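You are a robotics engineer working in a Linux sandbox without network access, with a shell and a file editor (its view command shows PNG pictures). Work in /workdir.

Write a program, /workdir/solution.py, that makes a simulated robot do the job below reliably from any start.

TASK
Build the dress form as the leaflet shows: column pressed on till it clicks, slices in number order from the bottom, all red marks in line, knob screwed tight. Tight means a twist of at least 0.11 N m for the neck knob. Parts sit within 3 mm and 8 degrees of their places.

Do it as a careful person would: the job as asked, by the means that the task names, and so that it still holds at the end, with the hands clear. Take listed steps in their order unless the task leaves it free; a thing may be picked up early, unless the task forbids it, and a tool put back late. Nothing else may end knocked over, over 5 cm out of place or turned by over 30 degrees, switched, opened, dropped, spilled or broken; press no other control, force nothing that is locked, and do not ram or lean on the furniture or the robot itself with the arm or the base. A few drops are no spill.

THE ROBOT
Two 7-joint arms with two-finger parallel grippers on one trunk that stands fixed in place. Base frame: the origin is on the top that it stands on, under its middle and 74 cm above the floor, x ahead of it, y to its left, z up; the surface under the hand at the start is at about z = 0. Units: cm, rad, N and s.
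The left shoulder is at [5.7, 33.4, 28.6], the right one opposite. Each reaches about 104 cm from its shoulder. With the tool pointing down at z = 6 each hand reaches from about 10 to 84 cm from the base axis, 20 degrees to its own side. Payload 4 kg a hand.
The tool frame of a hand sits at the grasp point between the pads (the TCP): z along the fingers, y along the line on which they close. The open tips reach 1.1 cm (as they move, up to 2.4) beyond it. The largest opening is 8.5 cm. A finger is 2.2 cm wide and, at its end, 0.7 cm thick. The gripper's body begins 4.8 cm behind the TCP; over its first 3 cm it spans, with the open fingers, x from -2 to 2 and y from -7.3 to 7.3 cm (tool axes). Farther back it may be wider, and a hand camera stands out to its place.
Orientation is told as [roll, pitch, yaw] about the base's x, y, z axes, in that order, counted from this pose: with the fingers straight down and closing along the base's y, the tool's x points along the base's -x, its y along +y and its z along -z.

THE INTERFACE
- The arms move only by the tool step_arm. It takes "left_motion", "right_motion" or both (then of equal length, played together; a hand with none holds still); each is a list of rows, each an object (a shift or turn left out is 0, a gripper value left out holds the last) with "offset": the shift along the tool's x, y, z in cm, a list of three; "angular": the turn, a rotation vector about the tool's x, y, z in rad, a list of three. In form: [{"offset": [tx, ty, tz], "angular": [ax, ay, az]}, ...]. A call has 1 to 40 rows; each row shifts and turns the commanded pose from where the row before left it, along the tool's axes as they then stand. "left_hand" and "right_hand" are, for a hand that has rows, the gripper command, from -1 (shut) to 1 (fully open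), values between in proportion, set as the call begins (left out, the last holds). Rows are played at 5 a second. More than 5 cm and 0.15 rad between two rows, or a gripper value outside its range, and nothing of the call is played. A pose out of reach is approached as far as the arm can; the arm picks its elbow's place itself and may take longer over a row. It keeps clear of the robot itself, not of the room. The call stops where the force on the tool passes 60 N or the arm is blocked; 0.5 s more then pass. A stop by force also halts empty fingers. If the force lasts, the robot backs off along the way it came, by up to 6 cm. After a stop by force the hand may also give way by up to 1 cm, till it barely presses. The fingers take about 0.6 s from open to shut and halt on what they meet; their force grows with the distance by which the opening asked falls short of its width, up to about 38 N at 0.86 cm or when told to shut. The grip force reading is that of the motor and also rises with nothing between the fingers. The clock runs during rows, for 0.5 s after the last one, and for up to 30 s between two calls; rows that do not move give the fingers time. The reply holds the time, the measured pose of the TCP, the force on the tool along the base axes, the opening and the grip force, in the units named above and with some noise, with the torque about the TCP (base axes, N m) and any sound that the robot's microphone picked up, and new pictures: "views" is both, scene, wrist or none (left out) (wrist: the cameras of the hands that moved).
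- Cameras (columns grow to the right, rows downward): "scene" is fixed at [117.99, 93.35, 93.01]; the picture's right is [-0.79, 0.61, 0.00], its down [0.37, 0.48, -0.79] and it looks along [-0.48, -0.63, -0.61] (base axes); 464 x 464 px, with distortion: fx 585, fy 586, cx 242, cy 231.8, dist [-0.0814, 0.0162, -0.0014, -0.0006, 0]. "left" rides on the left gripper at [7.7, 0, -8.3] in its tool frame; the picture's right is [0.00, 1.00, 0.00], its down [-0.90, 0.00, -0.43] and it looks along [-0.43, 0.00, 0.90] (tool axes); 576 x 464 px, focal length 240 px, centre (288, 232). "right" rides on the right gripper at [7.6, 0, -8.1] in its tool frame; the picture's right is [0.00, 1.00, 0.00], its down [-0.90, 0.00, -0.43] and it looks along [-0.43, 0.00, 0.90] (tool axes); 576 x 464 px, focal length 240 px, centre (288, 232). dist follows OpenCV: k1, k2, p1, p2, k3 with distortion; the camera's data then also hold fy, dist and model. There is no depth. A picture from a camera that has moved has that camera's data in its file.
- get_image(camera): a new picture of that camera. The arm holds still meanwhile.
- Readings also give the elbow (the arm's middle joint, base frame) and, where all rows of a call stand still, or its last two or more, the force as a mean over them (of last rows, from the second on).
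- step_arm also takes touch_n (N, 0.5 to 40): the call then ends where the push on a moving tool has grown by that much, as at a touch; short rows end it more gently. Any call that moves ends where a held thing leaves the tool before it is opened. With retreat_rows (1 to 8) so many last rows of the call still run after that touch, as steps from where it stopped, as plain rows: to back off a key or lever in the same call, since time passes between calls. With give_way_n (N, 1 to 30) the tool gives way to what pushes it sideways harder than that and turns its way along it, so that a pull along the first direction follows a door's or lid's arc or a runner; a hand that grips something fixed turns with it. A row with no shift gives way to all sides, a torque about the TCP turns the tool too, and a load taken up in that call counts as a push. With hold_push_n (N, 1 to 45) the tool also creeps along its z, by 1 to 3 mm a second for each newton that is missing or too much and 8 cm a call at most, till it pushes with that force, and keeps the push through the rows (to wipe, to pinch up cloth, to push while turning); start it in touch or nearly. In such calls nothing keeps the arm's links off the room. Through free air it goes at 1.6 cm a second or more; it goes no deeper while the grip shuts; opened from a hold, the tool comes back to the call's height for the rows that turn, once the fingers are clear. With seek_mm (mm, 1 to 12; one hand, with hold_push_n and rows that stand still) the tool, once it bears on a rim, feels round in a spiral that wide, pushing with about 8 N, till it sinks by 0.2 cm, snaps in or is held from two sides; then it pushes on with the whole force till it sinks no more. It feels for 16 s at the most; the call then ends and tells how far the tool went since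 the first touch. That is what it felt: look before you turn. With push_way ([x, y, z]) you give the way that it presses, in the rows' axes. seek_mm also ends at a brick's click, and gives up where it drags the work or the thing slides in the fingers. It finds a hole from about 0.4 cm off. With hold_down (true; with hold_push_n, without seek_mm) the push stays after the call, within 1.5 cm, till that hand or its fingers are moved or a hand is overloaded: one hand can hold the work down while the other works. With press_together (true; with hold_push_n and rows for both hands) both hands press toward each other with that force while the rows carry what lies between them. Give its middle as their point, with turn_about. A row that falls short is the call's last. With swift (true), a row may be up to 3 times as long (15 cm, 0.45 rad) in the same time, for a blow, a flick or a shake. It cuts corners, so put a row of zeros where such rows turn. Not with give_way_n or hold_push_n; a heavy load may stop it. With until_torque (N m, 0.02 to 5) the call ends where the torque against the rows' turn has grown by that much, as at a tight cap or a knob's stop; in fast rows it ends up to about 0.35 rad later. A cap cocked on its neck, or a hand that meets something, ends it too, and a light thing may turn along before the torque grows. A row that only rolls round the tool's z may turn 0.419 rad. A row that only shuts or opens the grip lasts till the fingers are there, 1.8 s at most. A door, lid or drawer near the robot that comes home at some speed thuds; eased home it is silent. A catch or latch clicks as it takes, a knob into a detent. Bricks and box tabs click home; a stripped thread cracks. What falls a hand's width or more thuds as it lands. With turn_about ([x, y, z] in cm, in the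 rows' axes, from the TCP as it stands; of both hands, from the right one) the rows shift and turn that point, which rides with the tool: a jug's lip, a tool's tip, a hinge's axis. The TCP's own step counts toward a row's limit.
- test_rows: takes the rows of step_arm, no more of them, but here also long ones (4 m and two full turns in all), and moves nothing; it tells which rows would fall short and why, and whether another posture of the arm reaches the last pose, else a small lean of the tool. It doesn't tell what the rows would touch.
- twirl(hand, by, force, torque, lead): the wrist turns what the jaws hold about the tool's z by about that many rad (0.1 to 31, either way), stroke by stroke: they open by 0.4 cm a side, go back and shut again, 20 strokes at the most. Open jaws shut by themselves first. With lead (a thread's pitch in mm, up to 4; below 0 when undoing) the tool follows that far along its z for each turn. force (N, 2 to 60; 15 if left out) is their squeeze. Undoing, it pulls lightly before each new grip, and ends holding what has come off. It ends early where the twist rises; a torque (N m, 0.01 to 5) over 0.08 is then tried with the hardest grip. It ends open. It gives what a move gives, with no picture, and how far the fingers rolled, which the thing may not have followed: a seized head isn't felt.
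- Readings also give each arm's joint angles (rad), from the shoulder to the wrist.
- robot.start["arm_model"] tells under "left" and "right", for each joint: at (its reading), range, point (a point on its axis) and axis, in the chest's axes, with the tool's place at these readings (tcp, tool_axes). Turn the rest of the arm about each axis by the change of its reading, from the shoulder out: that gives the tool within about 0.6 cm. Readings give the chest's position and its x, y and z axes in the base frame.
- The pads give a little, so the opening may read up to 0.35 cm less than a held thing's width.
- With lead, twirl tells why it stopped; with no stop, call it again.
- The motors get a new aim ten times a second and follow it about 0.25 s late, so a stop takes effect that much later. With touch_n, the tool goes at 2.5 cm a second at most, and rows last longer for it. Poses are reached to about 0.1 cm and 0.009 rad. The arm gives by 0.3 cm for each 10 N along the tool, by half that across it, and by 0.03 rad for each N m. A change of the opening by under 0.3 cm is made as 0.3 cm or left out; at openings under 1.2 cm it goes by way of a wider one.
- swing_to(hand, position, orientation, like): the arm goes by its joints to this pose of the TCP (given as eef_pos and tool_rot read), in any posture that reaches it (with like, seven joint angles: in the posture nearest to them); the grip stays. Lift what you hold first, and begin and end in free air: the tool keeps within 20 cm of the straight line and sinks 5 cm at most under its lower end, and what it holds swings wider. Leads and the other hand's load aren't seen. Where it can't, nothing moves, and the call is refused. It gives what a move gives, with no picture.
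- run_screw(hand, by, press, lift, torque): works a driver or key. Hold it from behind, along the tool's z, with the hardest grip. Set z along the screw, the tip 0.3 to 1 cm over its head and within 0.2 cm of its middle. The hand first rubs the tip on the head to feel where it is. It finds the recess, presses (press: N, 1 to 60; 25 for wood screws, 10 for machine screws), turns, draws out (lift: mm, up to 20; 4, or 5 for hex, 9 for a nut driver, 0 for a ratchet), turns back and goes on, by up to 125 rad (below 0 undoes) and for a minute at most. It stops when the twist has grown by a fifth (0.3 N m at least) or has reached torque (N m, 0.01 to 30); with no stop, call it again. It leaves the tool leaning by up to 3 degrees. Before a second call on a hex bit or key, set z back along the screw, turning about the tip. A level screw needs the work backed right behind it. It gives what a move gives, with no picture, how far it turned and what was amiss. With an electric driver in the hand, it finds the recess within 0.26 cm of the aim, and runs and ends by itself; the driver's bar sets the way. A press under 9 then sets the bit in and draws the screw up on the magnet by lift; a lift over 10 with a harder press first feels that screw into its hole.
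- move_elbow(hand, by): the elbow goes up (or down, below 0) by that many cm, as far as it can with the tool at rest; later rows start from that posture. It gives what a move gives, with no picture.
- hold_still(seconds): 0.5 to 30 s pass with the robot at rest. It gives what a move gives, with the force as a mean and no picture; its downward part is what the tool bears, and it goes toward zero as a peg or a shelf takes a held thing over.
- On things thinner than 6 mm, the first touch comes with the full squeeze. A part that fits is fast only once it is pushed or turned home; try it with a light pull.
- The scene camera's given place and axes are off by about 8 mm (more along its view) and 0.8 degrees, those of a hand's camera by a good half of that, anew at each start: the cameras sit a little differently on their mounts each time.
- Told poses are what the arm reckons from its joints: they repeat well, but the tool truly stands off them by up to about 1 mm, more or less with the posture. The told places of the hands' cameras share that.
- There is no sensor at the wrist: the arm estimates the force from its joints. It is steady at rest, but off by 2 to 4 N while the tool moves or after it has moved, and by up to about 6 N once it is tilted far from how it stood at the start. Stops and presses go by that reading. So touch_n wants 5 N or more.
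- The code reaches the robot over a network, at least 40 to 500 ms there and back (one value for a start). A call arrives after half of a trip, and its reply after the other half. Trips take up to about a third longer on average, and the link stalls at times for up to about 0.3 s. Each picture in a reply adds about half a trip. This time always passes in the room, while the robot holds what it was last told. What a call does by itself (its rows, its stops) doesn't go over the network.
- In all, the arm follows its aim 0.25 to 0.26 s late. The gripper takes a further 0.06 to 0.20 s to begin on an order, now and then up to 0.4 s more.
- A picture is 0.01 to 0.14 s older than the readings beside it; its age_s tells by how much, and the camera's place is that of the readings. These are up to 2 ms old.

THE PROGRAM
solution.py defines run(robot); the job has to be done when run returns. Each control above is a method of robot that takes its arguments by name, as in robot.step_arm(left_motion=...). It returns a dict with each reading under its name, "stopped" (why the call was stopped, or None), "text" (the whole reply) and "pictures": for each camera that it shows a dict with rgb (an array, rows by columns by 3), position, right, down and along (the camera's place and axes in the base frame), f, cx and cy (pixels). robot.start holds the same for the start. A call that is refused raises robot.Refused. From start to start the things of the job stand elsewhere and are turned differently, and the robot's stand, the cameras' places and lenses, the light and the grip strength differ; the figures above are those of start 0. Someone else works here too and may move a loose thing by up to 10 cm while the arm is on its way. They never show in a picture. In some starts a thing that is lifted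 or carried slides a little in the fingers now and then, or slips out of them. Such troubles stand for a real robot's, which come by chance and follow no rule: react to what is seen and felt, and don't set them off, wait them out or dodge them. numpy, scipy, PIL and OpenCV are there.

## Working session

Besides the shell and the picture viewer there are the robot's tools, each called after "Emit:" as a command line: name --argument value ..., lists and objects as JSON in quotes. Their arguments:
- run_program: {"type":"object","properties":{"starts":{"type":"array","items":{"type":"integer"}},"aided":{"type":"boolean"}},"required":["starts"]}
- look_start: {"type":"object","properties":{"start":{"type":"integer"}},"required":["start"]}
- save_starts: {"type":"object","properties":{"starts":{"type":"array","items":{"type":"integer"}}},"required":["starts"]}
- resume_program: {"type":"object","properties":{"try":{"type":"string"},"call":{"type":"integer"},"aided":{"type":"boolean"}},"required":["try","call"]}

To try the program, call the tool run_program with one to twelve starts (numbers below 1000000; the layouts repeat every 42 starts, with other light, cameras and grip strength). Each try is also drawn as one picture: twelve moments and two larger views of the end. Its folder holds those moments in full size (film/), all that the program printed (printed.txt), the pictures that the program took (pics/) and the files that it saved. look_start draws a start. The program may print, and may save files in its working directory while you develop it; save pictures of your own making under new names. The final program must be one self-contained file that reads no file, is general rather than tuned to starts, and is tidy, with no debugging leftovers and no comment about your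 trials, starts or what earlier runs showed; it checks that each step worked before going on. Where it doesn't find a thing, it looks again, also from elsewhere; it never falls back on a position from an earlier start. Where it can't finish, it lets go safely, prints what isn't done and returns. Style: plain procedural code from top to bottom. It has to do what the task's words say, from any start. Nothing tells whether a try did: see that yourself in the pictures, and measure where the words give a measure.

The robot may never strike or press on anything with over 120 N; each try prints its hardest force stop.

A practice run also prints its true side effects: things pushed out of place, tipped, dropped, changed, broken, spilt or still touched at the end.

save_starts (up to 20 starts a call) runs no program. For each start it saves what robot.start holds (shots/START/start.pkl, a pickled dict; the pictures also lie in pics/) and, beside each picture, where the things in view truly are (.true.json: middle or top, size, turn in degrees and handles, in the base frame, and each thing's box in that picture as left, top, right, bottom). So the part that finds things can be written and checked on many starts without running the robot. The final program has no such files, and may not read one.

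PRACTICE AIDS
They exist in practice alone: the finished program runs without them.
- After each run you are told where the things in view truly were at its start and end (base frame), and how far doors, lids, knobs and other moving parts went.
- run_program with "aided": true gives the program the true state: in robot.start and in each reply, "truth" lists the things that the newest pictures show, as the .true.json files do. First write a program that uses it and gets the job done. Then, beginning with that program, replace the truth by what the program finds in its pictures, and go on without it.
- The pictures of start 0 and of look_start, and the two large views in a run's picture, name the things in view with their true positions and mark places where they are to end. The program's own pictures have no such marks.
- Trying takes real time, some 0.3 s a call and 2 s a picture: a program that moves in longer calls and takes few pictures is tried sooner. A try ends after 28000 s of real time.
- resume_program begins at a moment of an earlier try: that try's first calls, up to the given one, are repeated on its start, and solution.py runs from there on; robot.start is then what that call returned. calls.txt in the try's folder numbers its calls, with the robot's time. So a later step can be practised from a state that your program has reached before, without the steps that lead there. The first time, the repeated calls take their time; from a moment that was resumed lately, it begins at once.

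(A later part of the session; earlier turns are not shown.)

Emit:
run_program --starts '[0,5,13,16,18,19]'

```text
start 0: the program crashed; ended at 105 s after 33 calls; force stops 0; side effects: none; picture: runs/009_start0/film.png
truly, at the start (base frame, cm): form foot middle [51.5, 7.0, 2.7], turned 90.0 degrees; form slice middle [48.9, 19.2, 2.2], turned 84.0 degrees; form slice middle [39.0, -5.2, 2.2], turned 97.0 degrees; form slice middle [57.0, -14.7, 2.2], turned 175.0 degrees; form slice middle [39.2, 36.6, 2.2], turned -45.0 degrees; form slice middle [59.2, -27.1, 2.2], turned 141.0 degrees; form slice middle [53.9, 48.7, 1.9], turned 1.0 degrees; form slice middle [56.2, 28.5, 2.2], turned 80.0 degrees; form slice middle [42.9, -31.9, 2.2], turned -156.0 degrees; form slice middle [57.3, 18.0, 2.2], turned -91.0 degrees; form slice middle [39.6, -16.6, 2.2], turned 94.0 degrees; form slice middle [49.1, -5.2, 2.2], turned 84.0 degrees; form slice middle [64.8, 36.6, 1.9], turned -97.0 degrees; form slice middle [38.9, 22.7, 2.2], turned 67.0 degrees; form slice middle [48.9, -16.6, 3.4], turned 90.0 degrees; form neck middle [55.7, -36.2, 1.1], turned -22.0 degrees
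truly, at the end (base frame, cm): form foot middle [51.5, 7.0, 2.7], turned 90.0 degrees; form slice middle [48.9, 19.2, 2.2], turned 84.0 degrees; form slice middle [39.0, -5.2, 2.2], turned 97.0 degrees; form slice middle [57.0, -14.7, 2.2], turned 175.0 degrees; form slice middle [39.2, 36.6, 2.2], turned -45.0 degrees; form slice middle [59.2, -27.1, 2.2], turned 141.0 degrees; form slice middle [53.9, 48.7, 1.9], turned 1.0 degrees; form slice middle [56.2, 28.5, 2.2], turned 80.0 degrees; form slice middle [42.9, -31.9, 2.2], turned -156.0 degrees; form slice middle [57.3, 18.0, 2.2], turned -91.0 degrees; form slice middle [39.6, -16.6, 2.2], turned 94.0 degrees; form slice middle [49.1, -5.2, 2.2], turned 84.0 degrees; form slice middle [64.8, 36.6, 1.9], turned -97.0 degrees; form slice middle [38.9, 22.7, 2.2], turned 67.0 degrees; form slice middle [48.9, -16.6, 3.4], turned 90.0 degrees; form neck middle [55.7, -36.2, 1.1], turned -22.0 degrees
]
  63.9 no glide left [ 0.13  0.28  0.03  1.7  -0.01  1.16  3.04] [56.9  8.1 21.7]
  63.9 no glide left [ 0.13  0.28  0.03  1.7  -0.01  1.16  3.04] [52.9  8.1 22.6]
  63.9 no glide left [ 0.13  0.28  0.03  1.7  -0.01  1.16  3.04] [54.1  5.3 22.2]
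  63.9 no glide left [ 0.13  0.28  0.03  1.7  -0.01  1.16  3.04] [56.9  4.2 21.3]
  63.9 no glide left [ 0.13  0.28  0.03  1.7  -0.01  1.16  3.04] [56.  11.3 21.7]
  63.9 no glide left [ 0.13  0.28  0.03  1.7  -0.01  1.16  3.04] [48.7  8.1 22.7]
  63.9 no glide left [ 0.13  0.28  0.03  1.7  -0.01  1.16  3.04] [47.2 13.7 21.7]
  63.9 no glide left [ 0.13  0.28  0.03  1.7  -0.01  1.16  3.04] [44.4 10.9 21.6]
  63.9 no glide left [ 0.13  0.28  0.03  1.7  -0.01  1.16  3.04] [47.2  9.6 22.4]
  63.9 no glide left [ 0.13  0.28  0.03  1.7  -0.01  1.16  3.04] [43.4 13.7 20.7]
  63.9 no glide left [ 0.13  0.28  0.03  1.7  -0.01  1.16  3.04] [50.1 10.8 22.6]
  63.9 no glide left [ 0.13  0.28  0.03  1.7  -0.01  1.16  3.04] [44.6 16.4 20.1]
  63.9 no glide left [ 0.13  0.28  0.03  1.7  -0.01  1.16  3.04] [47.2  2.5 21.7]
  63.9 no glide left [ 0.13  0.28  0.03  1.7  -0.01  1.16  3.04] [44.4  5.3 21.6]
  63.9 no glide left [ 0.13  0.28  0.03  1.7  -0.01  1.16  3.04] [47.2  6.5 22.4]
  63.9 no glide left [ 0.13  0.28  0.03  1.7  -0.01  1.16  3.04] [43.4  2.5 20.7]
  63.9 no glide left [ 0.13  0.28  0.03  1.7  -0.01  1.16  3.04] [50.1  5.4 22.6]
  63.9 no glide left [ 0.13  0.28  0.03  1.7  -0.01  1.16  3.04] [44.6 -0.2 20.1]
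  63.9 no glide left [ 0.13  0.28  0.03  1.7  -0.01  1.16  3.04] [47. 54. 34.]
  79.1 no glide left [ 0.13  0.28  0.03  1.7  -0.01  1.16  3.04] [47. 54. 34.]
  82.0 no glide left [ 0.13  0.28  0.03  1.7  -0.01  1.16  3.04] [47. 54. 34.]
  85.1 no glide left [ 0.13  0.28  0.03  1.7  -0.01  1.16  3.04] [47. 54. 34.]
  87.8 no glide left [ 0.13  0.28  0.03  1.7  -0.01  1.16  3.04] [47. 54. 34.]
  92.9 no glide left [ 0.13  0.28  0.03  1.7  -0.01  1.16  3.04] [47. 54. 34.]
  97.3 swing right [ 0.17  0.96 -1.06  1.02  0.67  1.47  1.09] [ 0.56  0.75 -0.    1.04 -0.15  1.35  1.56]
Traceback (most recent call last):
  File "solution.py", line 1253, in run
    pickle.dump((out,{k:state[k] for k in ('parts','mount','mat','tone')}),open('close.pkl','wb'))
                        ~~~~~^^^
KeyError: 'tone'

start 5: the program ran to its end; ended at 175 s after 71 calls; force stops 0; side effects: none; picture: runs/009_start5/film.png
truly, at the start (base frame, cm): form foot middle [56.5, 2.0, 2.7], turned 90.0 degrees; form slice middle [53.9, 14.2, 2.2], turned 84.0 degrees; form slice middle [44.1, -6.7, 2.2], turned 22.0 degrees; form slice middle [66.7, -23.8, 2.2], turned 109.0 degrees; form slice middle [38.1, 29.3, 1.9], turned -104.0 degrees; form slice middle [66.3, -12.2, 2.2], turned -10.0 degrees; form slice middle [46.0, 34.0, 2.2], turned 88.0 degrees; form slice middle [51.3, 25.7, 2.2], turned 154.0 degrees; form slice middle [56.3, -34.5, 2.2], turned -166.0 degrees; form slice middle [62.1, 14.1, 2.2], turned 64.0 degrees; form slice middle [44.6, -21.6, 2.2], turned 94.0 degrees; form slice middle [54.1, -10.2, 2.2], turned 84.0 degrees; form slice middle [66.8, 35.6, 2.2], turned 150.0 degrees; form slice middle [44.1, 14.2, 2.2], turned 87.0 degrees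; form slice middle [52.4, -20.1, 3.4], turned 102.0 degrees; form neck middle [49.2, -33.8, 2.2], turned -136.0 degrees
truly, at the end (base frame, cm): form foot middle [56.5, 2.0, 2.7], turned 90.0 degrees; form slice middle [53.9, 14.2, 2.2], turned 84.0 degrees; form slice middle [44.1, -6.7, 2.2], turned 22.0 degrees; form slice middle [66.7, -23.8, 2.2], turned 109.0 degrees; form slice middle [38.1, 29.3, 1.9], turned -104.0 degrees; form slice middle [66.3, -12.2, 2.2], turned -10.0 degrees; form slice middle [46.0, 34.0, 2.2], turned 88.0 degrees; form slice middle [51.3, 25.7, 2.2], turned 154.0 degrees; form slice middle [56.3, -34.5, 2.2], turned -166.0 degrees; form slice middle [62.1, 14.1, 2.2], turned 64.0 degrees; form slice middle [44.6, -21.6, 2.2], turned 94.0 degrees; form slice middle [54.1, -10.2, 2.2], turned 84.0 degrees; form slice middle [66.8, 35.6, 2.2], turned 150.0 degrees; form slice middle [44.1, 14.2, 2.2], turned 87.0 degrees; form slice middle [52.4, -20.1, 3.4], turned 102.0 degrees; form neck middle [49.2, -33.8, 2.2], turned -136.0 degrees
  20.8 swing left [-1.15  0.8  -1.56  1.28  0.81  1.77  2.95] [-0.48  0.36 -0.    1.3  -0.    1.48 -2.66]
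  40.6 swing left [-0.66  0.44 -0.71  1.59  0.32  1.09 -0.12] [-0.17  0.35 -0.    1.61 -0.03  1.06  0.18]
  67.3 swing left [-0.94  0.47 -0.79  1.28  0.33  1.52  2.54] [-0.47  0.36  0.    1.3   0.    1.48  2.81]
  94.3 survey 12 [] [array([0.982, 0.009]), array([1.314, 0.012])]
 107.7 confirm column column 0.72
 107.7 column [65.24 2.00 1.23 yaw 89.9 tilt 0.6] True [65.33 2.00 1.23 yaw 90.0 tilt 0.4] 0.72
 113.8 confirm neck neck 0.76
 113.8 neck [49.33 -33.80 1.18 yaw -29.5 tilt 0.2] True [49.27 -33.82 1.21 yaw -22.5 tilt 0.2] 0.76
 134.5 confirm collar collar 0.67
 134.5 collar [42.79 1.95 1.99 yaw 0.2 tilt 0.2] True [42.94 1.96 2.13 yaw 0.3 tilt 0.4] 0.67
 159.7 confirm knob knob 0.64
 159.7 knob [62.43 50.03 1.05 yaw -99.8 tilt 86.7] True [62.32 47.83 1.18 yaw -132.9 tilt 90.9] 0.64

start 13: the program ran to its end; ended at 201 s after 77 calls; force stops 0; side effects: none; picture: runs/009_start13/film.png
truly, at the start (base frame, cm): form foot middle [51.5, 7.0, 2.7], turned 90.0 degrees; form slice middle [48.9, 19.2, 2.2], turned 84.0 degrees; form slice middle [39.0, -5.2, 2.2], turned 97.0 degrees; form slice middle [61.8, -33.7, 2.2], turned -168.0 degrees; form slice middle [34.7, 35.0, 2.2], turned -127.0 degrees; form slice middle [58.9, -5.2, 2.2], turned 94.0 degrees; form slice middle [44.7, 41.2, 2.2], turned -128.0 degrees; form slice middle [44.9, 28.8, 2.2], turned -147.0 degrees; form slice middle [47.2, -33.7, 2.2], turned 31.0 degrees; form slice middle [61.7, 24.3, 2.2], turned 35.0 degrees; form slice middle [40.1, -16.5, 2.2], turned -51.0 degrees; form slice middle [48.1, -6.1, 2.2], turned -175.0 degrees; form slice middle [62.6, 34.4, 2.2], turned -147.0 degrees; form slice middle [39.1, 19.2, 2.2], turned 87.0 degrees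; form slice middle [50.0, -24.6, 3.4], turned -128.0 degrees; form neck middle [63.4, -25.6, 2.2], turned 32.0 degrees
truly, at the end (base frame, cm): form foot middle [51.5, 7.0, 2.7], turned 90.0 degrees; form slice middle [48.9, 19.2, 2.2], turned 84.0 degrees; form slice middle [39.0, -5.2, 2.2], turned 97.0 degrees; form slice middle [61.8, -33.7, 2.2], turned -168.0 degrees; form slice middle [34.7, 35.0, 2.2], turned -127.0 degrees; form slice middle [58.9, -5.2, 2.2], turned 94.0 degrees; form slice middle [44.7, 41.2, 2.2], turned -128.0 degrees; form slice middle [44.9, 28.8, 2.2], turned -147.0 degrees; form slice middle [47.2, -33.7, 2.2], turned 31.0 degrees; form slice middle [61.7, 24.3, 2.2], turned 35.0 degrees; form slice middle [40.1, -16.5, 2.2], turned -51.0 degrees; form slice middle [48.1, -6.1, 2.2], turned -175.0 degrees; form slice middle [62.6, 34.4, 2.2], turned -147.0 degrees; form slice middle [39.1, 19.2, 2.2], turned 87.0 degrees; form slice middle [50.0, -24.6, 3.4], turned -128.0 degrees; form neck middle [63.4, -25.6, 2.2], turned 32.0 degrees
  36.4 no glide left [ 2.97 -0.49  2.33  1.56  0.47  1.15 -0.73] [46.4  7.2 15.7]
  89.2 swing right [ 0.21  0.96 -0.8   1.06  0.52  1.3   1.22] [ 0.53  0.83 -0.    1.08 -0.15  1.23  1.61]
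  96.7 survey 12 [('foot', 0.7), ('collar', 0.63)] [array([0.398, 0.016]), array([0.338, 0.007])]
 114.0 confirm column column 0.78
 114.0 column [59.21 7.50 2.67 yaw 63.0 tilt 82.4] True [59.19 7.46 2.67 yaw -158.1 tilt 83.5] 0.78
 121.2 confirm neck neck 0.85
 121.2 neck [63.31 -25.55 1.17 yaw 21.6 tilt 0.1] True [63.36 -25.59 1.20 yaw 34.7 tilt 0.4] 0.85
 156.2 confirm collar collar 0.77
 156.2 collar [37.76 7.05 2.04 yaw 0.2 tilt 0.3] True [37.73 6.97 2.12 yaw 0.4 tilt 0.5] 0.77
 185.3 confirm knob knob 0.62
 185.3 knob [53.26 51.74 0.02 yaw 88.4 tilt 0.4] True [52.37 52.70 1.16 yaw 108.1 tilt 92.2] 0.62

start 16: the program ran to its end; ended at 158 s after 67 calls; force stops 0; side effects: none; picture: runs/009_start16/film.png
truly, at the start (base frame, cm): form foot middle [51.5, 7.0, 2.7], turned 90.0 degrees; form slice middle [48.8, 21.1, 2.2], turned 96.0 degrees; form slice middle [39.0, -5.2, 2.2], turned 97.0 degrees; form slice middle [63.5, -13.4, 2.2], turned -15.0 degrees; form slice middle [39.2, 30.6, 2.2], turned 90.0 degrees; form slice middle [49.2, -16.6, 2.2], turned 5.0 degrees; form slice middle [44.2, 47.4, 2.2], turned -91.0 degrees; form slice middle [49.9, 32.8, 2.2], turned 132.0 degrees; form slice middle [48.7, -31.1, 2.2], turned -58.0 degrees; form slice middle [59.2, 19.2, 2.2], turned 90.0 degrees; form slice middle [39.6, -16.6, 2.2], turned 94.0 degrees; form slice middle [47.2, -5.2, 2.2], turned 85.0 degrees; form slice middle [64.7, 4.1, 1.9], turned -83.0 degrees; form slice middle [39.1, 19.2, 2.2], turned 87.0 degrees; form slice middle [63.8, -30.0, 3.4], turned 177.0 degrees; form neck middle [64.1, -36.9, 1.1], turned -163.0 degrees
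truly, at the end (base frame, cm): form foot middle [51.5, 7.0, 2.7], turned 90.0 degrees; form slice middle [48.8, 21.1, 2.2], turned 96.0 degrees; form slice middle [39.0, -5.2, 2.2], turned 97.0 degrees; form slice middle [63.5, -13.4, 2.2], turned -15.0 degrees; form slice middle [39.2, 30.6, 2.2], turned 90.0 degrees; form slice middle [49.2, -16.6, 2.2], turned 5.0 degrees; form slice middle [44.2, 47.4, 2.2], turned -91.0 degrees; form slice middle [49.9, 32.8, 2.2], turned 132.0 degrees; form slice middle [48.7, -31.1, 2.2], turned -58.0 degrees; form slice middle [59.2, 19.2, 2.2], turned 90.0 degrees; form slice middle [39.6, -16.6, 2.2], turned 94.0 degrees; form slice middle [47.2, -5.2, 2.2], turned 85.0 degrees; form slice middle [64.7, 4.1, 1.9], turned -83.0 degrees; form slice middle [39.1, 19.2, 2.2], turned 87.0 degrees; form slice middle [63.8, -30.0, 3.4], turned 177.0 degrees; form neck middle [64.1, -36.9, 1.1], turned -163.0 degrees
   7.1 swing left [-1.    0.5  -0.92  1.28  0.39  1.54  2.48] [-0.47  0.36  0.    1.3   0.    1.48  2.82]
  61.4 swing right [ 0.16  0.98 -0.92  1.12  0.61  1.3   1.14] [ 0.54  0.81 -0.    1.14 -0.15  1.2   1.61]
  68.7 survey 12 [('column', 0.58), ('slice 2', 0.58), ('slice 9', 0.67), ('slice 10', 0.63), ('slice 11', 0.7), ('slice 12', 0.41), ('neck', 0.69), ('collar', 0.67)] [array([0.206, 0.012]), array([0.58, 0.01])]
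  91.0 confirm column column 0.73
  91.0 column [57.05 -5.71 2.78 yaw 7.7 tilt 84.7] True [57.11 -5.64 2.59 yaw -154.2 tilt 84.2] 0.73
  97.4 confirm neck neck 0.66
  97.4 neck [63.02 -36.99 1.54 yaw 18.0 tilt 81.8] True [64.50 -37.60 0.96 yaw 80.5 tilt 88.9] 0.66
 117.6 confirm collar collar 0.75
 117.6 collar [37.93 6.88 2.28 yaw 0.0 tilt 0.4] True [37.82 7.12 2.13 yaw 0.3 tilt 0.5] 0.75
 143.2 confirm knob knob 0.91
 143.2 knob [36.23 38.65 1.21 yaw -55.0 tilt 0.1] True [36.17 38.80 1.18 yaw -63.2 tilt 0.4] 0.91

start 18: the program ran to its end; ended at 174 s after 73 calls; force stops 0; side effects: none; picture: runs/009_start18/film.png
truly, at the start (base frame, cm): form foot middle [49.1, 2.5, 2.7], turned 135.0 degrees; form slice middle [38.6, 9.2, 2.2], turned 129.0 degrees; form slice middle [48.9, -15.0, 2.2], turned 142.0 degrees; form slice middle [70.0, -5.9, 2.2], turned 65.0 degrees; form slice middle [23.8, 10.5, 2.2], turned 135.0 degrees; form slice middle [66.4, 3.6, 2.0], turned -136.0 degrees; form slice middle [14.6, 21.0, 2.2], turned 143.0 degrees; form slice middle [25.8, 38.4, 1.8], turned -143.0 degrees; form slice middle [84.8, -20.6, 2.0], turned -23.0 degrees; form slice middle [53.3, 17.3, 1.9], turned 112.0 degrees; form slice middle [63.8, -28.5, 2.2], turned 171.0 degrees; form slice middle [56.1, -7.8, 2.2], turned 129.0 degrees; form slice middle [34.2, 25.2, 2.2], turned 121.0 degrees; form slice middle [31.7, 2.3, 2.2], turned 132.0 degrees; form slice middle [75.3, -23.5, 3.4], turned 137.0 degrees; form neck middle [77.3, -13.4, 2.2], turned -4.0 degrees
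truly, at the end (base frame, cm): form foot middle [49.1, 2.5, 2.7], turned 135.0 degrees; form slice middle [38.6, 9.2, 2.2], turned 129.0 degrees; form slice middle [48.9, -15.0, 2.2], turned 142.0 degrees; form slice middle [70.0, -5.9, 2.2], turned 65.0 degrees; form slice middle [23.8, 10.5, 2.2], turned 135.0 degrees; form slice middle [66.4, 3.6, 2.0], turned -136.0 degrees; form slice middle [14.6, 21.0, 2.2], turned 143.0 degrees; form slice middle [25.8, 38.4, 1.8], turned -143.0 degrees; form slice middle [84.8, -20.6, 2.0], turned -23.0 degrees; form slice middle [53.3, 17.3, 1.9], turned 112.0 degrees; form slice middle [63.8, -28.5, 2.2], turned 171.0 degrees; form slice middle [56.1, -7.8, 2.2], turned 129.0 degrees; form slice middle [34.2, 25.2, 2.2], turned 121.0 degrees; form slice middle [31.7, 2.3, 2.2], turned 132.0 degrees; form slice middle [75.3, -23.5, 3.4], turned 137.0 degrees; form neck middle [77.3, -13.4, 2.2], turned -4.0 degrees
  21.2 swing left [-0.38 -0.02 -0.77  2.06 -0.17  1.12  1.78] [ 0.42 -0.03 -0.    2.08 -0.15  1.12  1.74]
  41.8 swing left [ 0.14  0.48  1.02  1.33 -0.4   1.56 -0.82] [-0.47  0.36 -0.    1.3  -0.    1.48 -1.19]
  72.0 survey 12 [] [array([0.634, 0.008]), array([0.24 , 0.005])]
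  85.5 confirm column column 0.84
  85.5 column [26.97 15.32 2.73 yaw 143.9 tilt 84.4] True [26.97 15.45 2.65 yaw 140.8 tilt 83.4] 0.84
  92.1 confirm neck neck 0.85
  92.1 neck [77.38 -13.24 1.19 yaw -52.4 tilt 0.3] True [77.39 -13.26 1.19 yaw -68.0 tilt 0.3] 0.85
 131.3 confirm collar collar 0.81
 131.3 collar [39.59 -7.14 2.17 yaw -0.2 tilt 0.2] True [39.52 -7.13 2.10 yaw 0.3 tilt 0.4] 0.81
 162.5 confirm knob knob 0.87
 162.5 knob [18.27 31.56 -0.01 yaw -14.9 tilt 0.3] True [18.24 31.69 -0.00 yaw 3.8 tilt 0.2] 0.87

start 19: the program ran to its end; ended at 155 s after 75 calls; force stops 0; side effects: none; picture: runs/009_start19/film.png
truly, at the start (base frame, cm): form foot middle [51.5, 7.0, 2.7], turned 90.0 degrees; form slice middle [48.9, 19.2, 2.2], turned 84.0 degrees; form slice middle [39.0, -5.2, 2.2], turned 97.0 degrees; form slice middle [62.6, -19.9, 2.2], turned -94.0 degrees; form slice middle [37.6, 34.2, 2.2], turned 132.0 degrees; form slice middle [58.9, -5.2, 2.2], turned 94.0 degrees; form slice middle [44.3, 48.4, 2.1], turned 100.0 degrees; form slice middle [63.7, 24.0, 2.2], turned 27.0 degrees; form slice middle [55.2, -28.8, 2.2], turned 0.0 degrees; form slice middle [64.3, 14.5, 2.1], turned 19.0 degrees; form slice middle [39.8, -25.9, 2.2], turned -88.0 degrees; form slice middle [49.1, -5.2, 2.2], turned 84.0 degrees; form slice middle [55.7, 29.8, 2.2], turned 98.0 degrees; form slice middle [39.1, 19.2, 2.2], turned 87.0 degrees; form slice middle [45.0, -14.3, 3.4], turned -12.0 degrees; form neck middle [61.5, -33.0, 2.2], turned -172.0 degrees
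truly, at the end (base frame, cm): form foot middle [51.5, 7.0, 2.7], turned 90.0 degrees; form slice middle [48.9, 19.2, 2.2], turned 84.0 degrees; form slice middle [39.0, -5.2, 2.2], turned 97.0 degrees; form slice middle [62.6, -19.9, 2.2], turned -94.0 degrees; form slice middle [37.6, 34.2, 2.2], turned 132.0 degrees; form slice middle [58.9, -5.2, 2.2], turned 94.0 degrees; form slice middle [44.3, 48.4, 2.1], turned 100.0 degrees; form slice middle [63.7, 24.0, 2.2], turned 27.0 degrees; form slice middle [55.2, -28.8, 2.2], turned 0.0 degrees; form slice middle [64.3, 14.5, 2.1], turned 19.0 degrees; form slice middle [39.8, -25.9, 2.2], turned -88.0 degrees; form slice middle [49.1, -5.2, 2.2], turned 84.0 degrees; form slice middle [55.7, 29.8, 2.2], turned 98.0 degrees; form slice middle [39.1, 19.2, 2.2], turned 87.0 degrees; form slice middle [45.0, -14.3, 3.4], turned -12.0 degrees; form neck middle [61.5, -33.0, 2.2], turned -172.0 degrees
  17.3 swing right [ 0.05  0.42  0.84  1.33 -0.31  1.52 -2.38] [-0.48  0.36 -0.    1.31 -0.    1.47 -2.66]
  59.1 swing right [-0.44  0.33 -0.71  1.73  0.28  1.04 -0.35] [ 0.09  0.25 -0.    1.75  0.01  1.01 -0.1 ]
  72.4 swing right [ 0.26  0.95 -0.72  1.04  0.45  1.28  1.23] [ 0.56  0.84 -0.    1.06 -0.15  1.24  1.59]
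  79.5 survey 12 [('column', 0.44), ('neck', 0.59)] [array([0.78 , 0.007]), array([0.642, 0.005])]
  94.8 confirm column column 0.33
  94.8 column [67.76 -4.64 1.59 yaw 123.1 tilt 82.6] False [67.76 -4.64 1.59 yaw 123.1 tilt 82.6] 0.0
 100.0 confirm neck neck 0.59
 100.0 neck [61.63 -32.95 1.20 yaw 7.2 tilt 0.3] True [61.58 -32.98 1.20 yaw 10.4 tilt 0.1] 0.59
 117.5 confirm collar collar 0.72
 117.5 collar [37.83 6.95 2.05 yaw 0.2 tilt 0.2] True [37.91 7.02 2.08 yaw 0.4 tilt 0.3] 0.72
 140.7 confirm knob knob 0.88
 140.7 knob [55.64 46.31 1.19 yaw 95.1 tilt 0.2] True [55.63 46.32 1.20 yaw -76.1 tilt 0.2] 0.88
 142.9 no glide left [0.45 0.96 0.53 1.44 0.4  1.02 1.72] [53.6 41.9  9.6]
```

```bash
cd /workdir; ls; ls dev; wc -l dev/p*.py; cat dev/mk.sh; cat dev/p1_geo.py dev/p1b_shapes.py
```

```text
__pycache__
dev
pics
runs
shots
solution.py
start0
dv.py
e1.py
e2.py
e3.py
e4.py
e4lib.py
e5.py
e6.py
e7.py
ld.py
lib0.py
mk.sh
mont.py
ortho0.py
p1_geo.py
p1b_shapes.py
p2_arm.py
p3_see.py
p4_find.py
p5_parts.py
p6_survey.py
shapefit.py
t1.py
t10.py
t11.py
t12.py
t13.py
t14.py
t15.py
t16.py
t17.py
t18.py
t19.py
t2.py
t20.py
t21.py
t3.py
t4.py
t5.py
t6.py
t7.py
t8.py
t9.py
   81 dev/p1_geo.py
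  141 dev/p1b_shapes.py
  394 dev/p2_arm.py
  207 dev/p3_see.py
   80 dev/p4_find.py
  229 dev/p5_parts.py
  103 dev/p6_survey.py
 1235 total
cd /workdir/dev; cat p1_geo.py p1b_shapes.py p2_arm.py p3_see.py p4_find.py p5_parts.py p6_survey.py $(ls p7*.py p8*.py 2>/dev/null) $1 > ../solution.py; python3 -m pyflakes ../solution.py 2>/dev/null; python3 -m py_compile ../solution.py
"""Builds the dress form: column, slices 1 to 14, neck, collar and knob."""
import math

import cv2
import numpy as np
from scipy import ndimage
from scipy.spatial.transform import Rotation

# Lengths are in cm and angles in rad. A pose is a 4 x 4 matrix, in the base frame unless told.
HANDS = ("left", "right")
UP = np.array([0.0, 0.0, 1.0])
DOWNWARD = np.diag([-1.0, 1.0, -1.0])
FULL_OPENING = 8.5

state = {}


# ---------------------------------------------------------------- poses

def pose(place=(0, 0, 0), axes=None):
    result = np.eye(4)
    result[:3, 3] = place
    if axes is not None:
        result[:3, :3] = axes
    return result


def shift(x=0.0, y=0.0, z=0.0):
    return pose((x, y, z))


def turn(x=0.0, y=0.0, z=0.0):
    return pose(axes=Rotation.from_rotvec([x, y, z]).as_matrix())


def inverse(frame):
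    return pose(-frame[:3, :3].T @ frame[:3, 3], frame[:3, :3].T)


def carry(frame, points):
    return np.asarray(points) @ frame[:3, :3].T + frame[:3, 3]


def unit(vectors):
    return vectors / (np.linalg.norm(vectors, axis=-1, keepdims=True) + 1e-12)


def wrap(angle):
    return (angle + math.pi) % (2 * math.pi) - math.pi


def heading(frame):
    return math.atan2(frame[1, 0], frame[0, 0])


def tilt(frame):
    return math.acos(np.clip(frame[2, 2], -1, 1))


def rotation_vector(axes):
    return Rotation.from_matrix(axes).as_rotvec()


def apart(first, second):
    """Distance and angle between two poses."""
    return (np.linalg.norm(first[:3, 3] - second[:3, 3]),
            np.linalg.norm(rotation_vector(first[:3, :3].T @ second[:3, :3])))


def level(place, yaw):
    return shift(*place) @ turn(z=yaw)


def tool_at(place, yaw):
    return level(place, yaw) @ pose(axes=DOWNWARD)


def lean_to(direction):
    """The shortest rotation vector that turns the vertical into this direction."""
    across = np.cross(UP, direction)
    return unit(across) * math.atan2(np.linalg.norm(across), direction[2])


# ---------------------------------------------------------------- the parts' shapes
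# A part's frame has its origin under its middle, z up its axis and its red mark toward -y.

MAT_HALF, MAT_TOP = (15.0, 41.0), 1.2
SLICE_THICKNESS, PEG_OFFSET, PEG_HEIGHT, STUD_TOP = 1.2, 1.3, 0.7, 4.3
SLICE_SIZES = {  # half width, depth in front of the pegs, depth behind them
    1: (4.08, 2.39, 2.69), 2: (4.38, 2.53, 3.00), 3: (4.18, 2.58, 2.73), 4: (3.84, 2.44, 2.39),
    5: (3.39, 2.23, 2.09), 6: (2.98, 2.04, 1.88), 7: (3.14, 2.25, 2.04), 8: (3.38, 2.59, 2.18),
    9: (3.63, 3.08, 2.34), 10: (3.78, 3.28, 2.45), 11: (3.93, 2.79, 2.48), 12: (4.28, 2.25, 2.29),
    13: (4.58, 1.79, 2.00), 14: (3.28, 1.54, 1.69)}
SLICES = [f"slice {number}" for number in SLICE_SIZES]


def oval(half_width, front, back, power=2.0, count=48):
    angle = (np.arange(count) + 0.5) * 2 * math.pi / count
    cos, sin = np.cos(angle), np.sin(angle)
    radius = (np.abs(cos) ** power + np.abs(sin) ** power) ** (-1 / power)
    return np.c_[half_width * radius * cos, np.where(sin < 0, front, back) * radius * sin]


def rectangle(half_x, half_y, count=6):
    share = np.linspace(-1, 1, count, endpoint=False)
    side = np.r_[np.c_[np.ones(count), share], np.c_[-share, np.ones(count)]]
    return np.r_[side, -side] * (half_x, half_y)


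def loft(section, profile, x=0.0, y=0.0, weight=1.0):
    """The edges of a solid whose section is scaled along a profile of (scale, height).

    Each row holds a point, the edge's direction, the normals of its two faces and a weight.
    """
    profile = np.array(profile, float)
    fine = [profile[:1]]
    for low, high in zip(profile, profile[1:]):
        fine.append(np.linspace(low, high, 2 + int(abs(high[1] - low[1]) / 0.35))[1:])
    rings = np.array([np.c_[section * scale + (x, y), np.full(len(section), z)] for scale, z in np.vstack(fine)])
    rise, ahead = np.diff(rings, axis=0), np.roll(rings, -1, axis=1) - rings
    around = ahead + np.roll(ahead, 1, axis=1)
    bands = unit(np.cross(around[:-1] + around[1:], rise))
    cap = np.tile(UP, (1, len(section), 1))
    facets = unit(np.cross(ahead[:-1] + ahead[1:], rise))
    rims = np.concatenate([rings, unit(around), np.r_[-cap, bands], np.r_[bands, cap]], axis=2)
    seams = np.concatenate([rings[:-1] + rise / 2, unit(rise), np.roll(facets, 1, axis=1), facets], axis=2)
    edges = np.r_[rims.reshape(-1, 12), seams.reshape(-1, 12)]
    return np.c_[edges, np.full(len(edges), weight)]


def lathe(profile, count=40, **where):
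    return loft(oval(1, 1, 1, count=count), profile, **where)


def pegs(height):
    profile = [(0.35, height), (0.35, height + PEG_HEIGHT - 0.1), (0.27, height + PEG_HEIGHT)]
    return [lathe(profile, 16, x=side * PEG_OFFSET, weight=0.3) for side in (-1, 1)]


def shape(solids, height, blocks, cores=()):
    """A part: its edges, the height at which the next part sits, prisms round it and prisms inside it."""
    edges = np.vstack(solids)
    return {"edges": edges, "height": height, "blocks": blocks, "cores": cores,
            "skin": edges[np.linspace(0, len(edges) - 1, 70).astype(int), :3]}


def disc(radius, bottom, top):
    return radius, radius, bottom, top, radius


def slice_shape(number):
    half_width, front, back = SLICE_SIZES[number]
    body = loft(oval(half_width, front, back, 2.35, 96), [(1, 0), (1, SLICE_THICKNESS)])
    body[body[:, 2] < 0.01, 12] = 0.3
    deep = max(front, back)
    plate = (half_width, deep, 0, SLICE_THICKNESS, 0.9 * deep)
    if number == 14:
        stud = lathe([(0.3, SLICE_THICKNESS), (0.3, STUD_TOP)], 16, weight=0.3)
        return shape([body, stud], SLICE_THICKNESS, [plate, disc(0.3, 0, STUD_TOP)])
    return shape([body] + pegs(SLICE_THICKNESS), SLICE_THICKNESS, [plate, (1.65, 0.38, 0, 1.9, 0.38)])


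def bore(radius, bottom, top):
    """The two mouths of a hole, each seen only from its own side."""
    rims = lathe([(radius, bottom), (radius, top)], 16, weight=0.5)
    rims = rims[(np.abs(rims[:, 5]) < 0.5) & (np.abs(rims[:, 8] + rims[:, 11]) > 0.5)]
    rims[:, 6:9] = rims[:, 9:12] = np.outer(np.sign(rims[:, 8] + rims[:, 11]), UP / 2)
    return rims


SHAPES = {name: slice_shape(number) for name, number in zip(SLICES, SLICE_SIZES)}
SHAPES["mat"] = shape([loft(rectangle(14.82, 40.8, 60), [(1, MAT_TOP - 0.01), (1, MAT_TOP)], weight=0.5)], MAT_TOP, [])
SHAPES["foot"] = shape(
    [lathe([(4.8, 0.2), (4.8, 0.92), (3.6, 1.3), (1.5, 1.6)], 64), loft(rectangle(0.79, 0.49), [(1, 1.6), (1, 3.0)])],
    1.6, [disc(4.8, 0, 1.6), (0.8, 0.5, 0, 3.0, 0)], [disc(4.6, 0, 0.8), disc(3.4, 0, 1.1)])
SHAPES["column"] = shape(
    [lathe([(1.5, 0), (1.5, 1.5), (1.19, 1.85), (1.08, 2.5), (1.19, 3.26), (1.88, 3.88), (1.88, 4.5)])] + pegs(4.5),
    4.5, [disc(1.5, 0, 3.6), disc(1.88, 3.6, 5.2)], [disc(1.4, 0.05, 1.4), disc(1, 0.1, 4), disc(1.8, 3.9, 4.45)])
SHAPES["neck"] = shape([lathe([(1.2, 0), (1.2, 2.0)], 32), bore(0.35, 0, 2.0)], 2.0, [disc(1.2, 0, 2.0)])
SHAPES["collar"] = shape([lathe([(1.35, 0), (1.35, 0.3)], 32), bore(0.35, 0, 0.3)], 0.3, [disc(1.35, 0, 0.3)])
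SHAPES["knob"] = shape(
    [lathe([(0.92, 0), (1.19, 0.45), (1.25, 1.0), (1.23, 1.6), (1.0, 2.1), (0.6, 2.4), (0.3, 2.55), (0.02, 2.6)], 32)],
    2.6, [disc(1.25, 0, 2.6)], [disc(1.1, 0.45, 1.7)])
ORDER = ["foot", "column"] + SLICES + ["neck", "collar", "knob"]

LOOKS = {  # tone (see tones), then the least and greatest length and width of a patch that shows the part
    "foot": ((0.35, -0.15, -0.3), (8.0, 12.0, 7.5, 11.0)), "column": ((0.61, 0.05, -0.35), (3.4, 7.5, 2.6, 5.0)),
    "orange": ((0.71, 0.26, 0.22), (5.2, 10.8, 3.0, 7.2)), "pale": ((0.52, 0.19, 0.55), (5.0, 10.5, 2.7, 7.2)),
    "neck": ((0.55, 0.22, 0.5), (2.0, 4.2, 1.6, 3.3)), "collar": ((0.65, 0.85, 0.1), (2.2, 3.6, 1.8, 3.4)),
    "knob": ((0.61, 0.05, -0.35), (2.1, 3.9, 1.6, 3.2))}
KIND = {name: name for name in ORDER} | {name: ("orange", "pale")[k % 2] for k, name in enumerate(SLICES)}
DIGITS = """
...+##+... ...+##+... ..+####+.. ..+####+.. .....+##.. .########. ...+###... +########. ..+####+.. ..+###+...
..##++##.. ..####+... .###+###+. .#######+. ....+###.. .###+++++. ..###+##.. .########. .###++##+. .+##+###..
.+#+..+#+. .#++##+... .##...+##. .##...###. ....#+##.. .##....... .+#+...+.. ......+#+. .##...+##. .##...+#+.
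.##....##. .+..##+... ......+##. ......+##. ...##.##.. .##....... .##....... ......##.. .##...+##. +##....##.
.##....##. ....##+... ......###. ......##+. ..+#..##.. .##+####+. .##..++... .....##+.. .+#+..##+. +##....##.
.##....##+ ....##+... .....###.. ...+###+.. ..#+..##.. .########. .##+####+. ....+##... ..+####+.. .##+..+##.
.##....##+ ....##+... ....###... ....####.. .##...##+. .++...+##+ .##+..+##. ....##+... .+##++##+. .+#######.
.##...+##+ ....##+... ...###.... ......+##. +#+...##+. .......##+ .##....##+ ...+##.... +##....##. ...++..##.
.##...+##+ ....##+... ..##+..... .+.....##. ########## .......##+ .##....##+ ...##+.... +##....##. .......##.
.+#+..###. ....##+... .##+...... +##...+##. ++++++##++ +##...+##. .+#+...##. ...##..... +##....##. .+#...##+.
..######.. .+++###++. +########. .#######+. ......##.. .#######+. ..##++##+. ..+##..... .###++###. .+######..
...+##+... .########. +########. ..+####+.. ......+#.. ..+###+... ...+###+.. ..+##..... ..+####+.. ..+###+...
"""


def label(number):
    """A slice's printed number: a grid of points on its top and the ink at each."""
    rows = [line.split() for line in DIGITS.strip().splitlines()]
    ink = np.pad([[".+#".index(dot) for digit in str(number) for dot in row[int(digit)]] for row in rows], ((2, 2), (1, 1)))
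    scale = 1.0 if number < 10 else 0.7
    x, y = np.meshgrid(*((np.arange(count) - (count - 1) / 2) * scale for count in ink.shape[::-1]))
    points = np.dstack([0.12 * x - (1.9 if number == 14 else 0), -0.1275 * y, np.full_like(x, SLICE_THICKNESS)])
    return points, ink.astype(np.float32)


LABELS = {name: label(number) for name, number in zip(SLICES, SLICE_SIZES)}
RED_MARKS = {name: np.linspace((0, 0.15 - size[1], 1.2), (0, 0.45 - size[1], 1.2), 3)
             for name, size in zip(SLICES, SLICE_SIZES.values())}
RED_MARKS["foot"] = np.linspace((0, -2.0, 1.53), (0, -4.2, 1.15), 8)
RED_MARKS["column"] = np.linspace((0, -1.05, 4.5), (0, -1.75, 4.5), 4)
```

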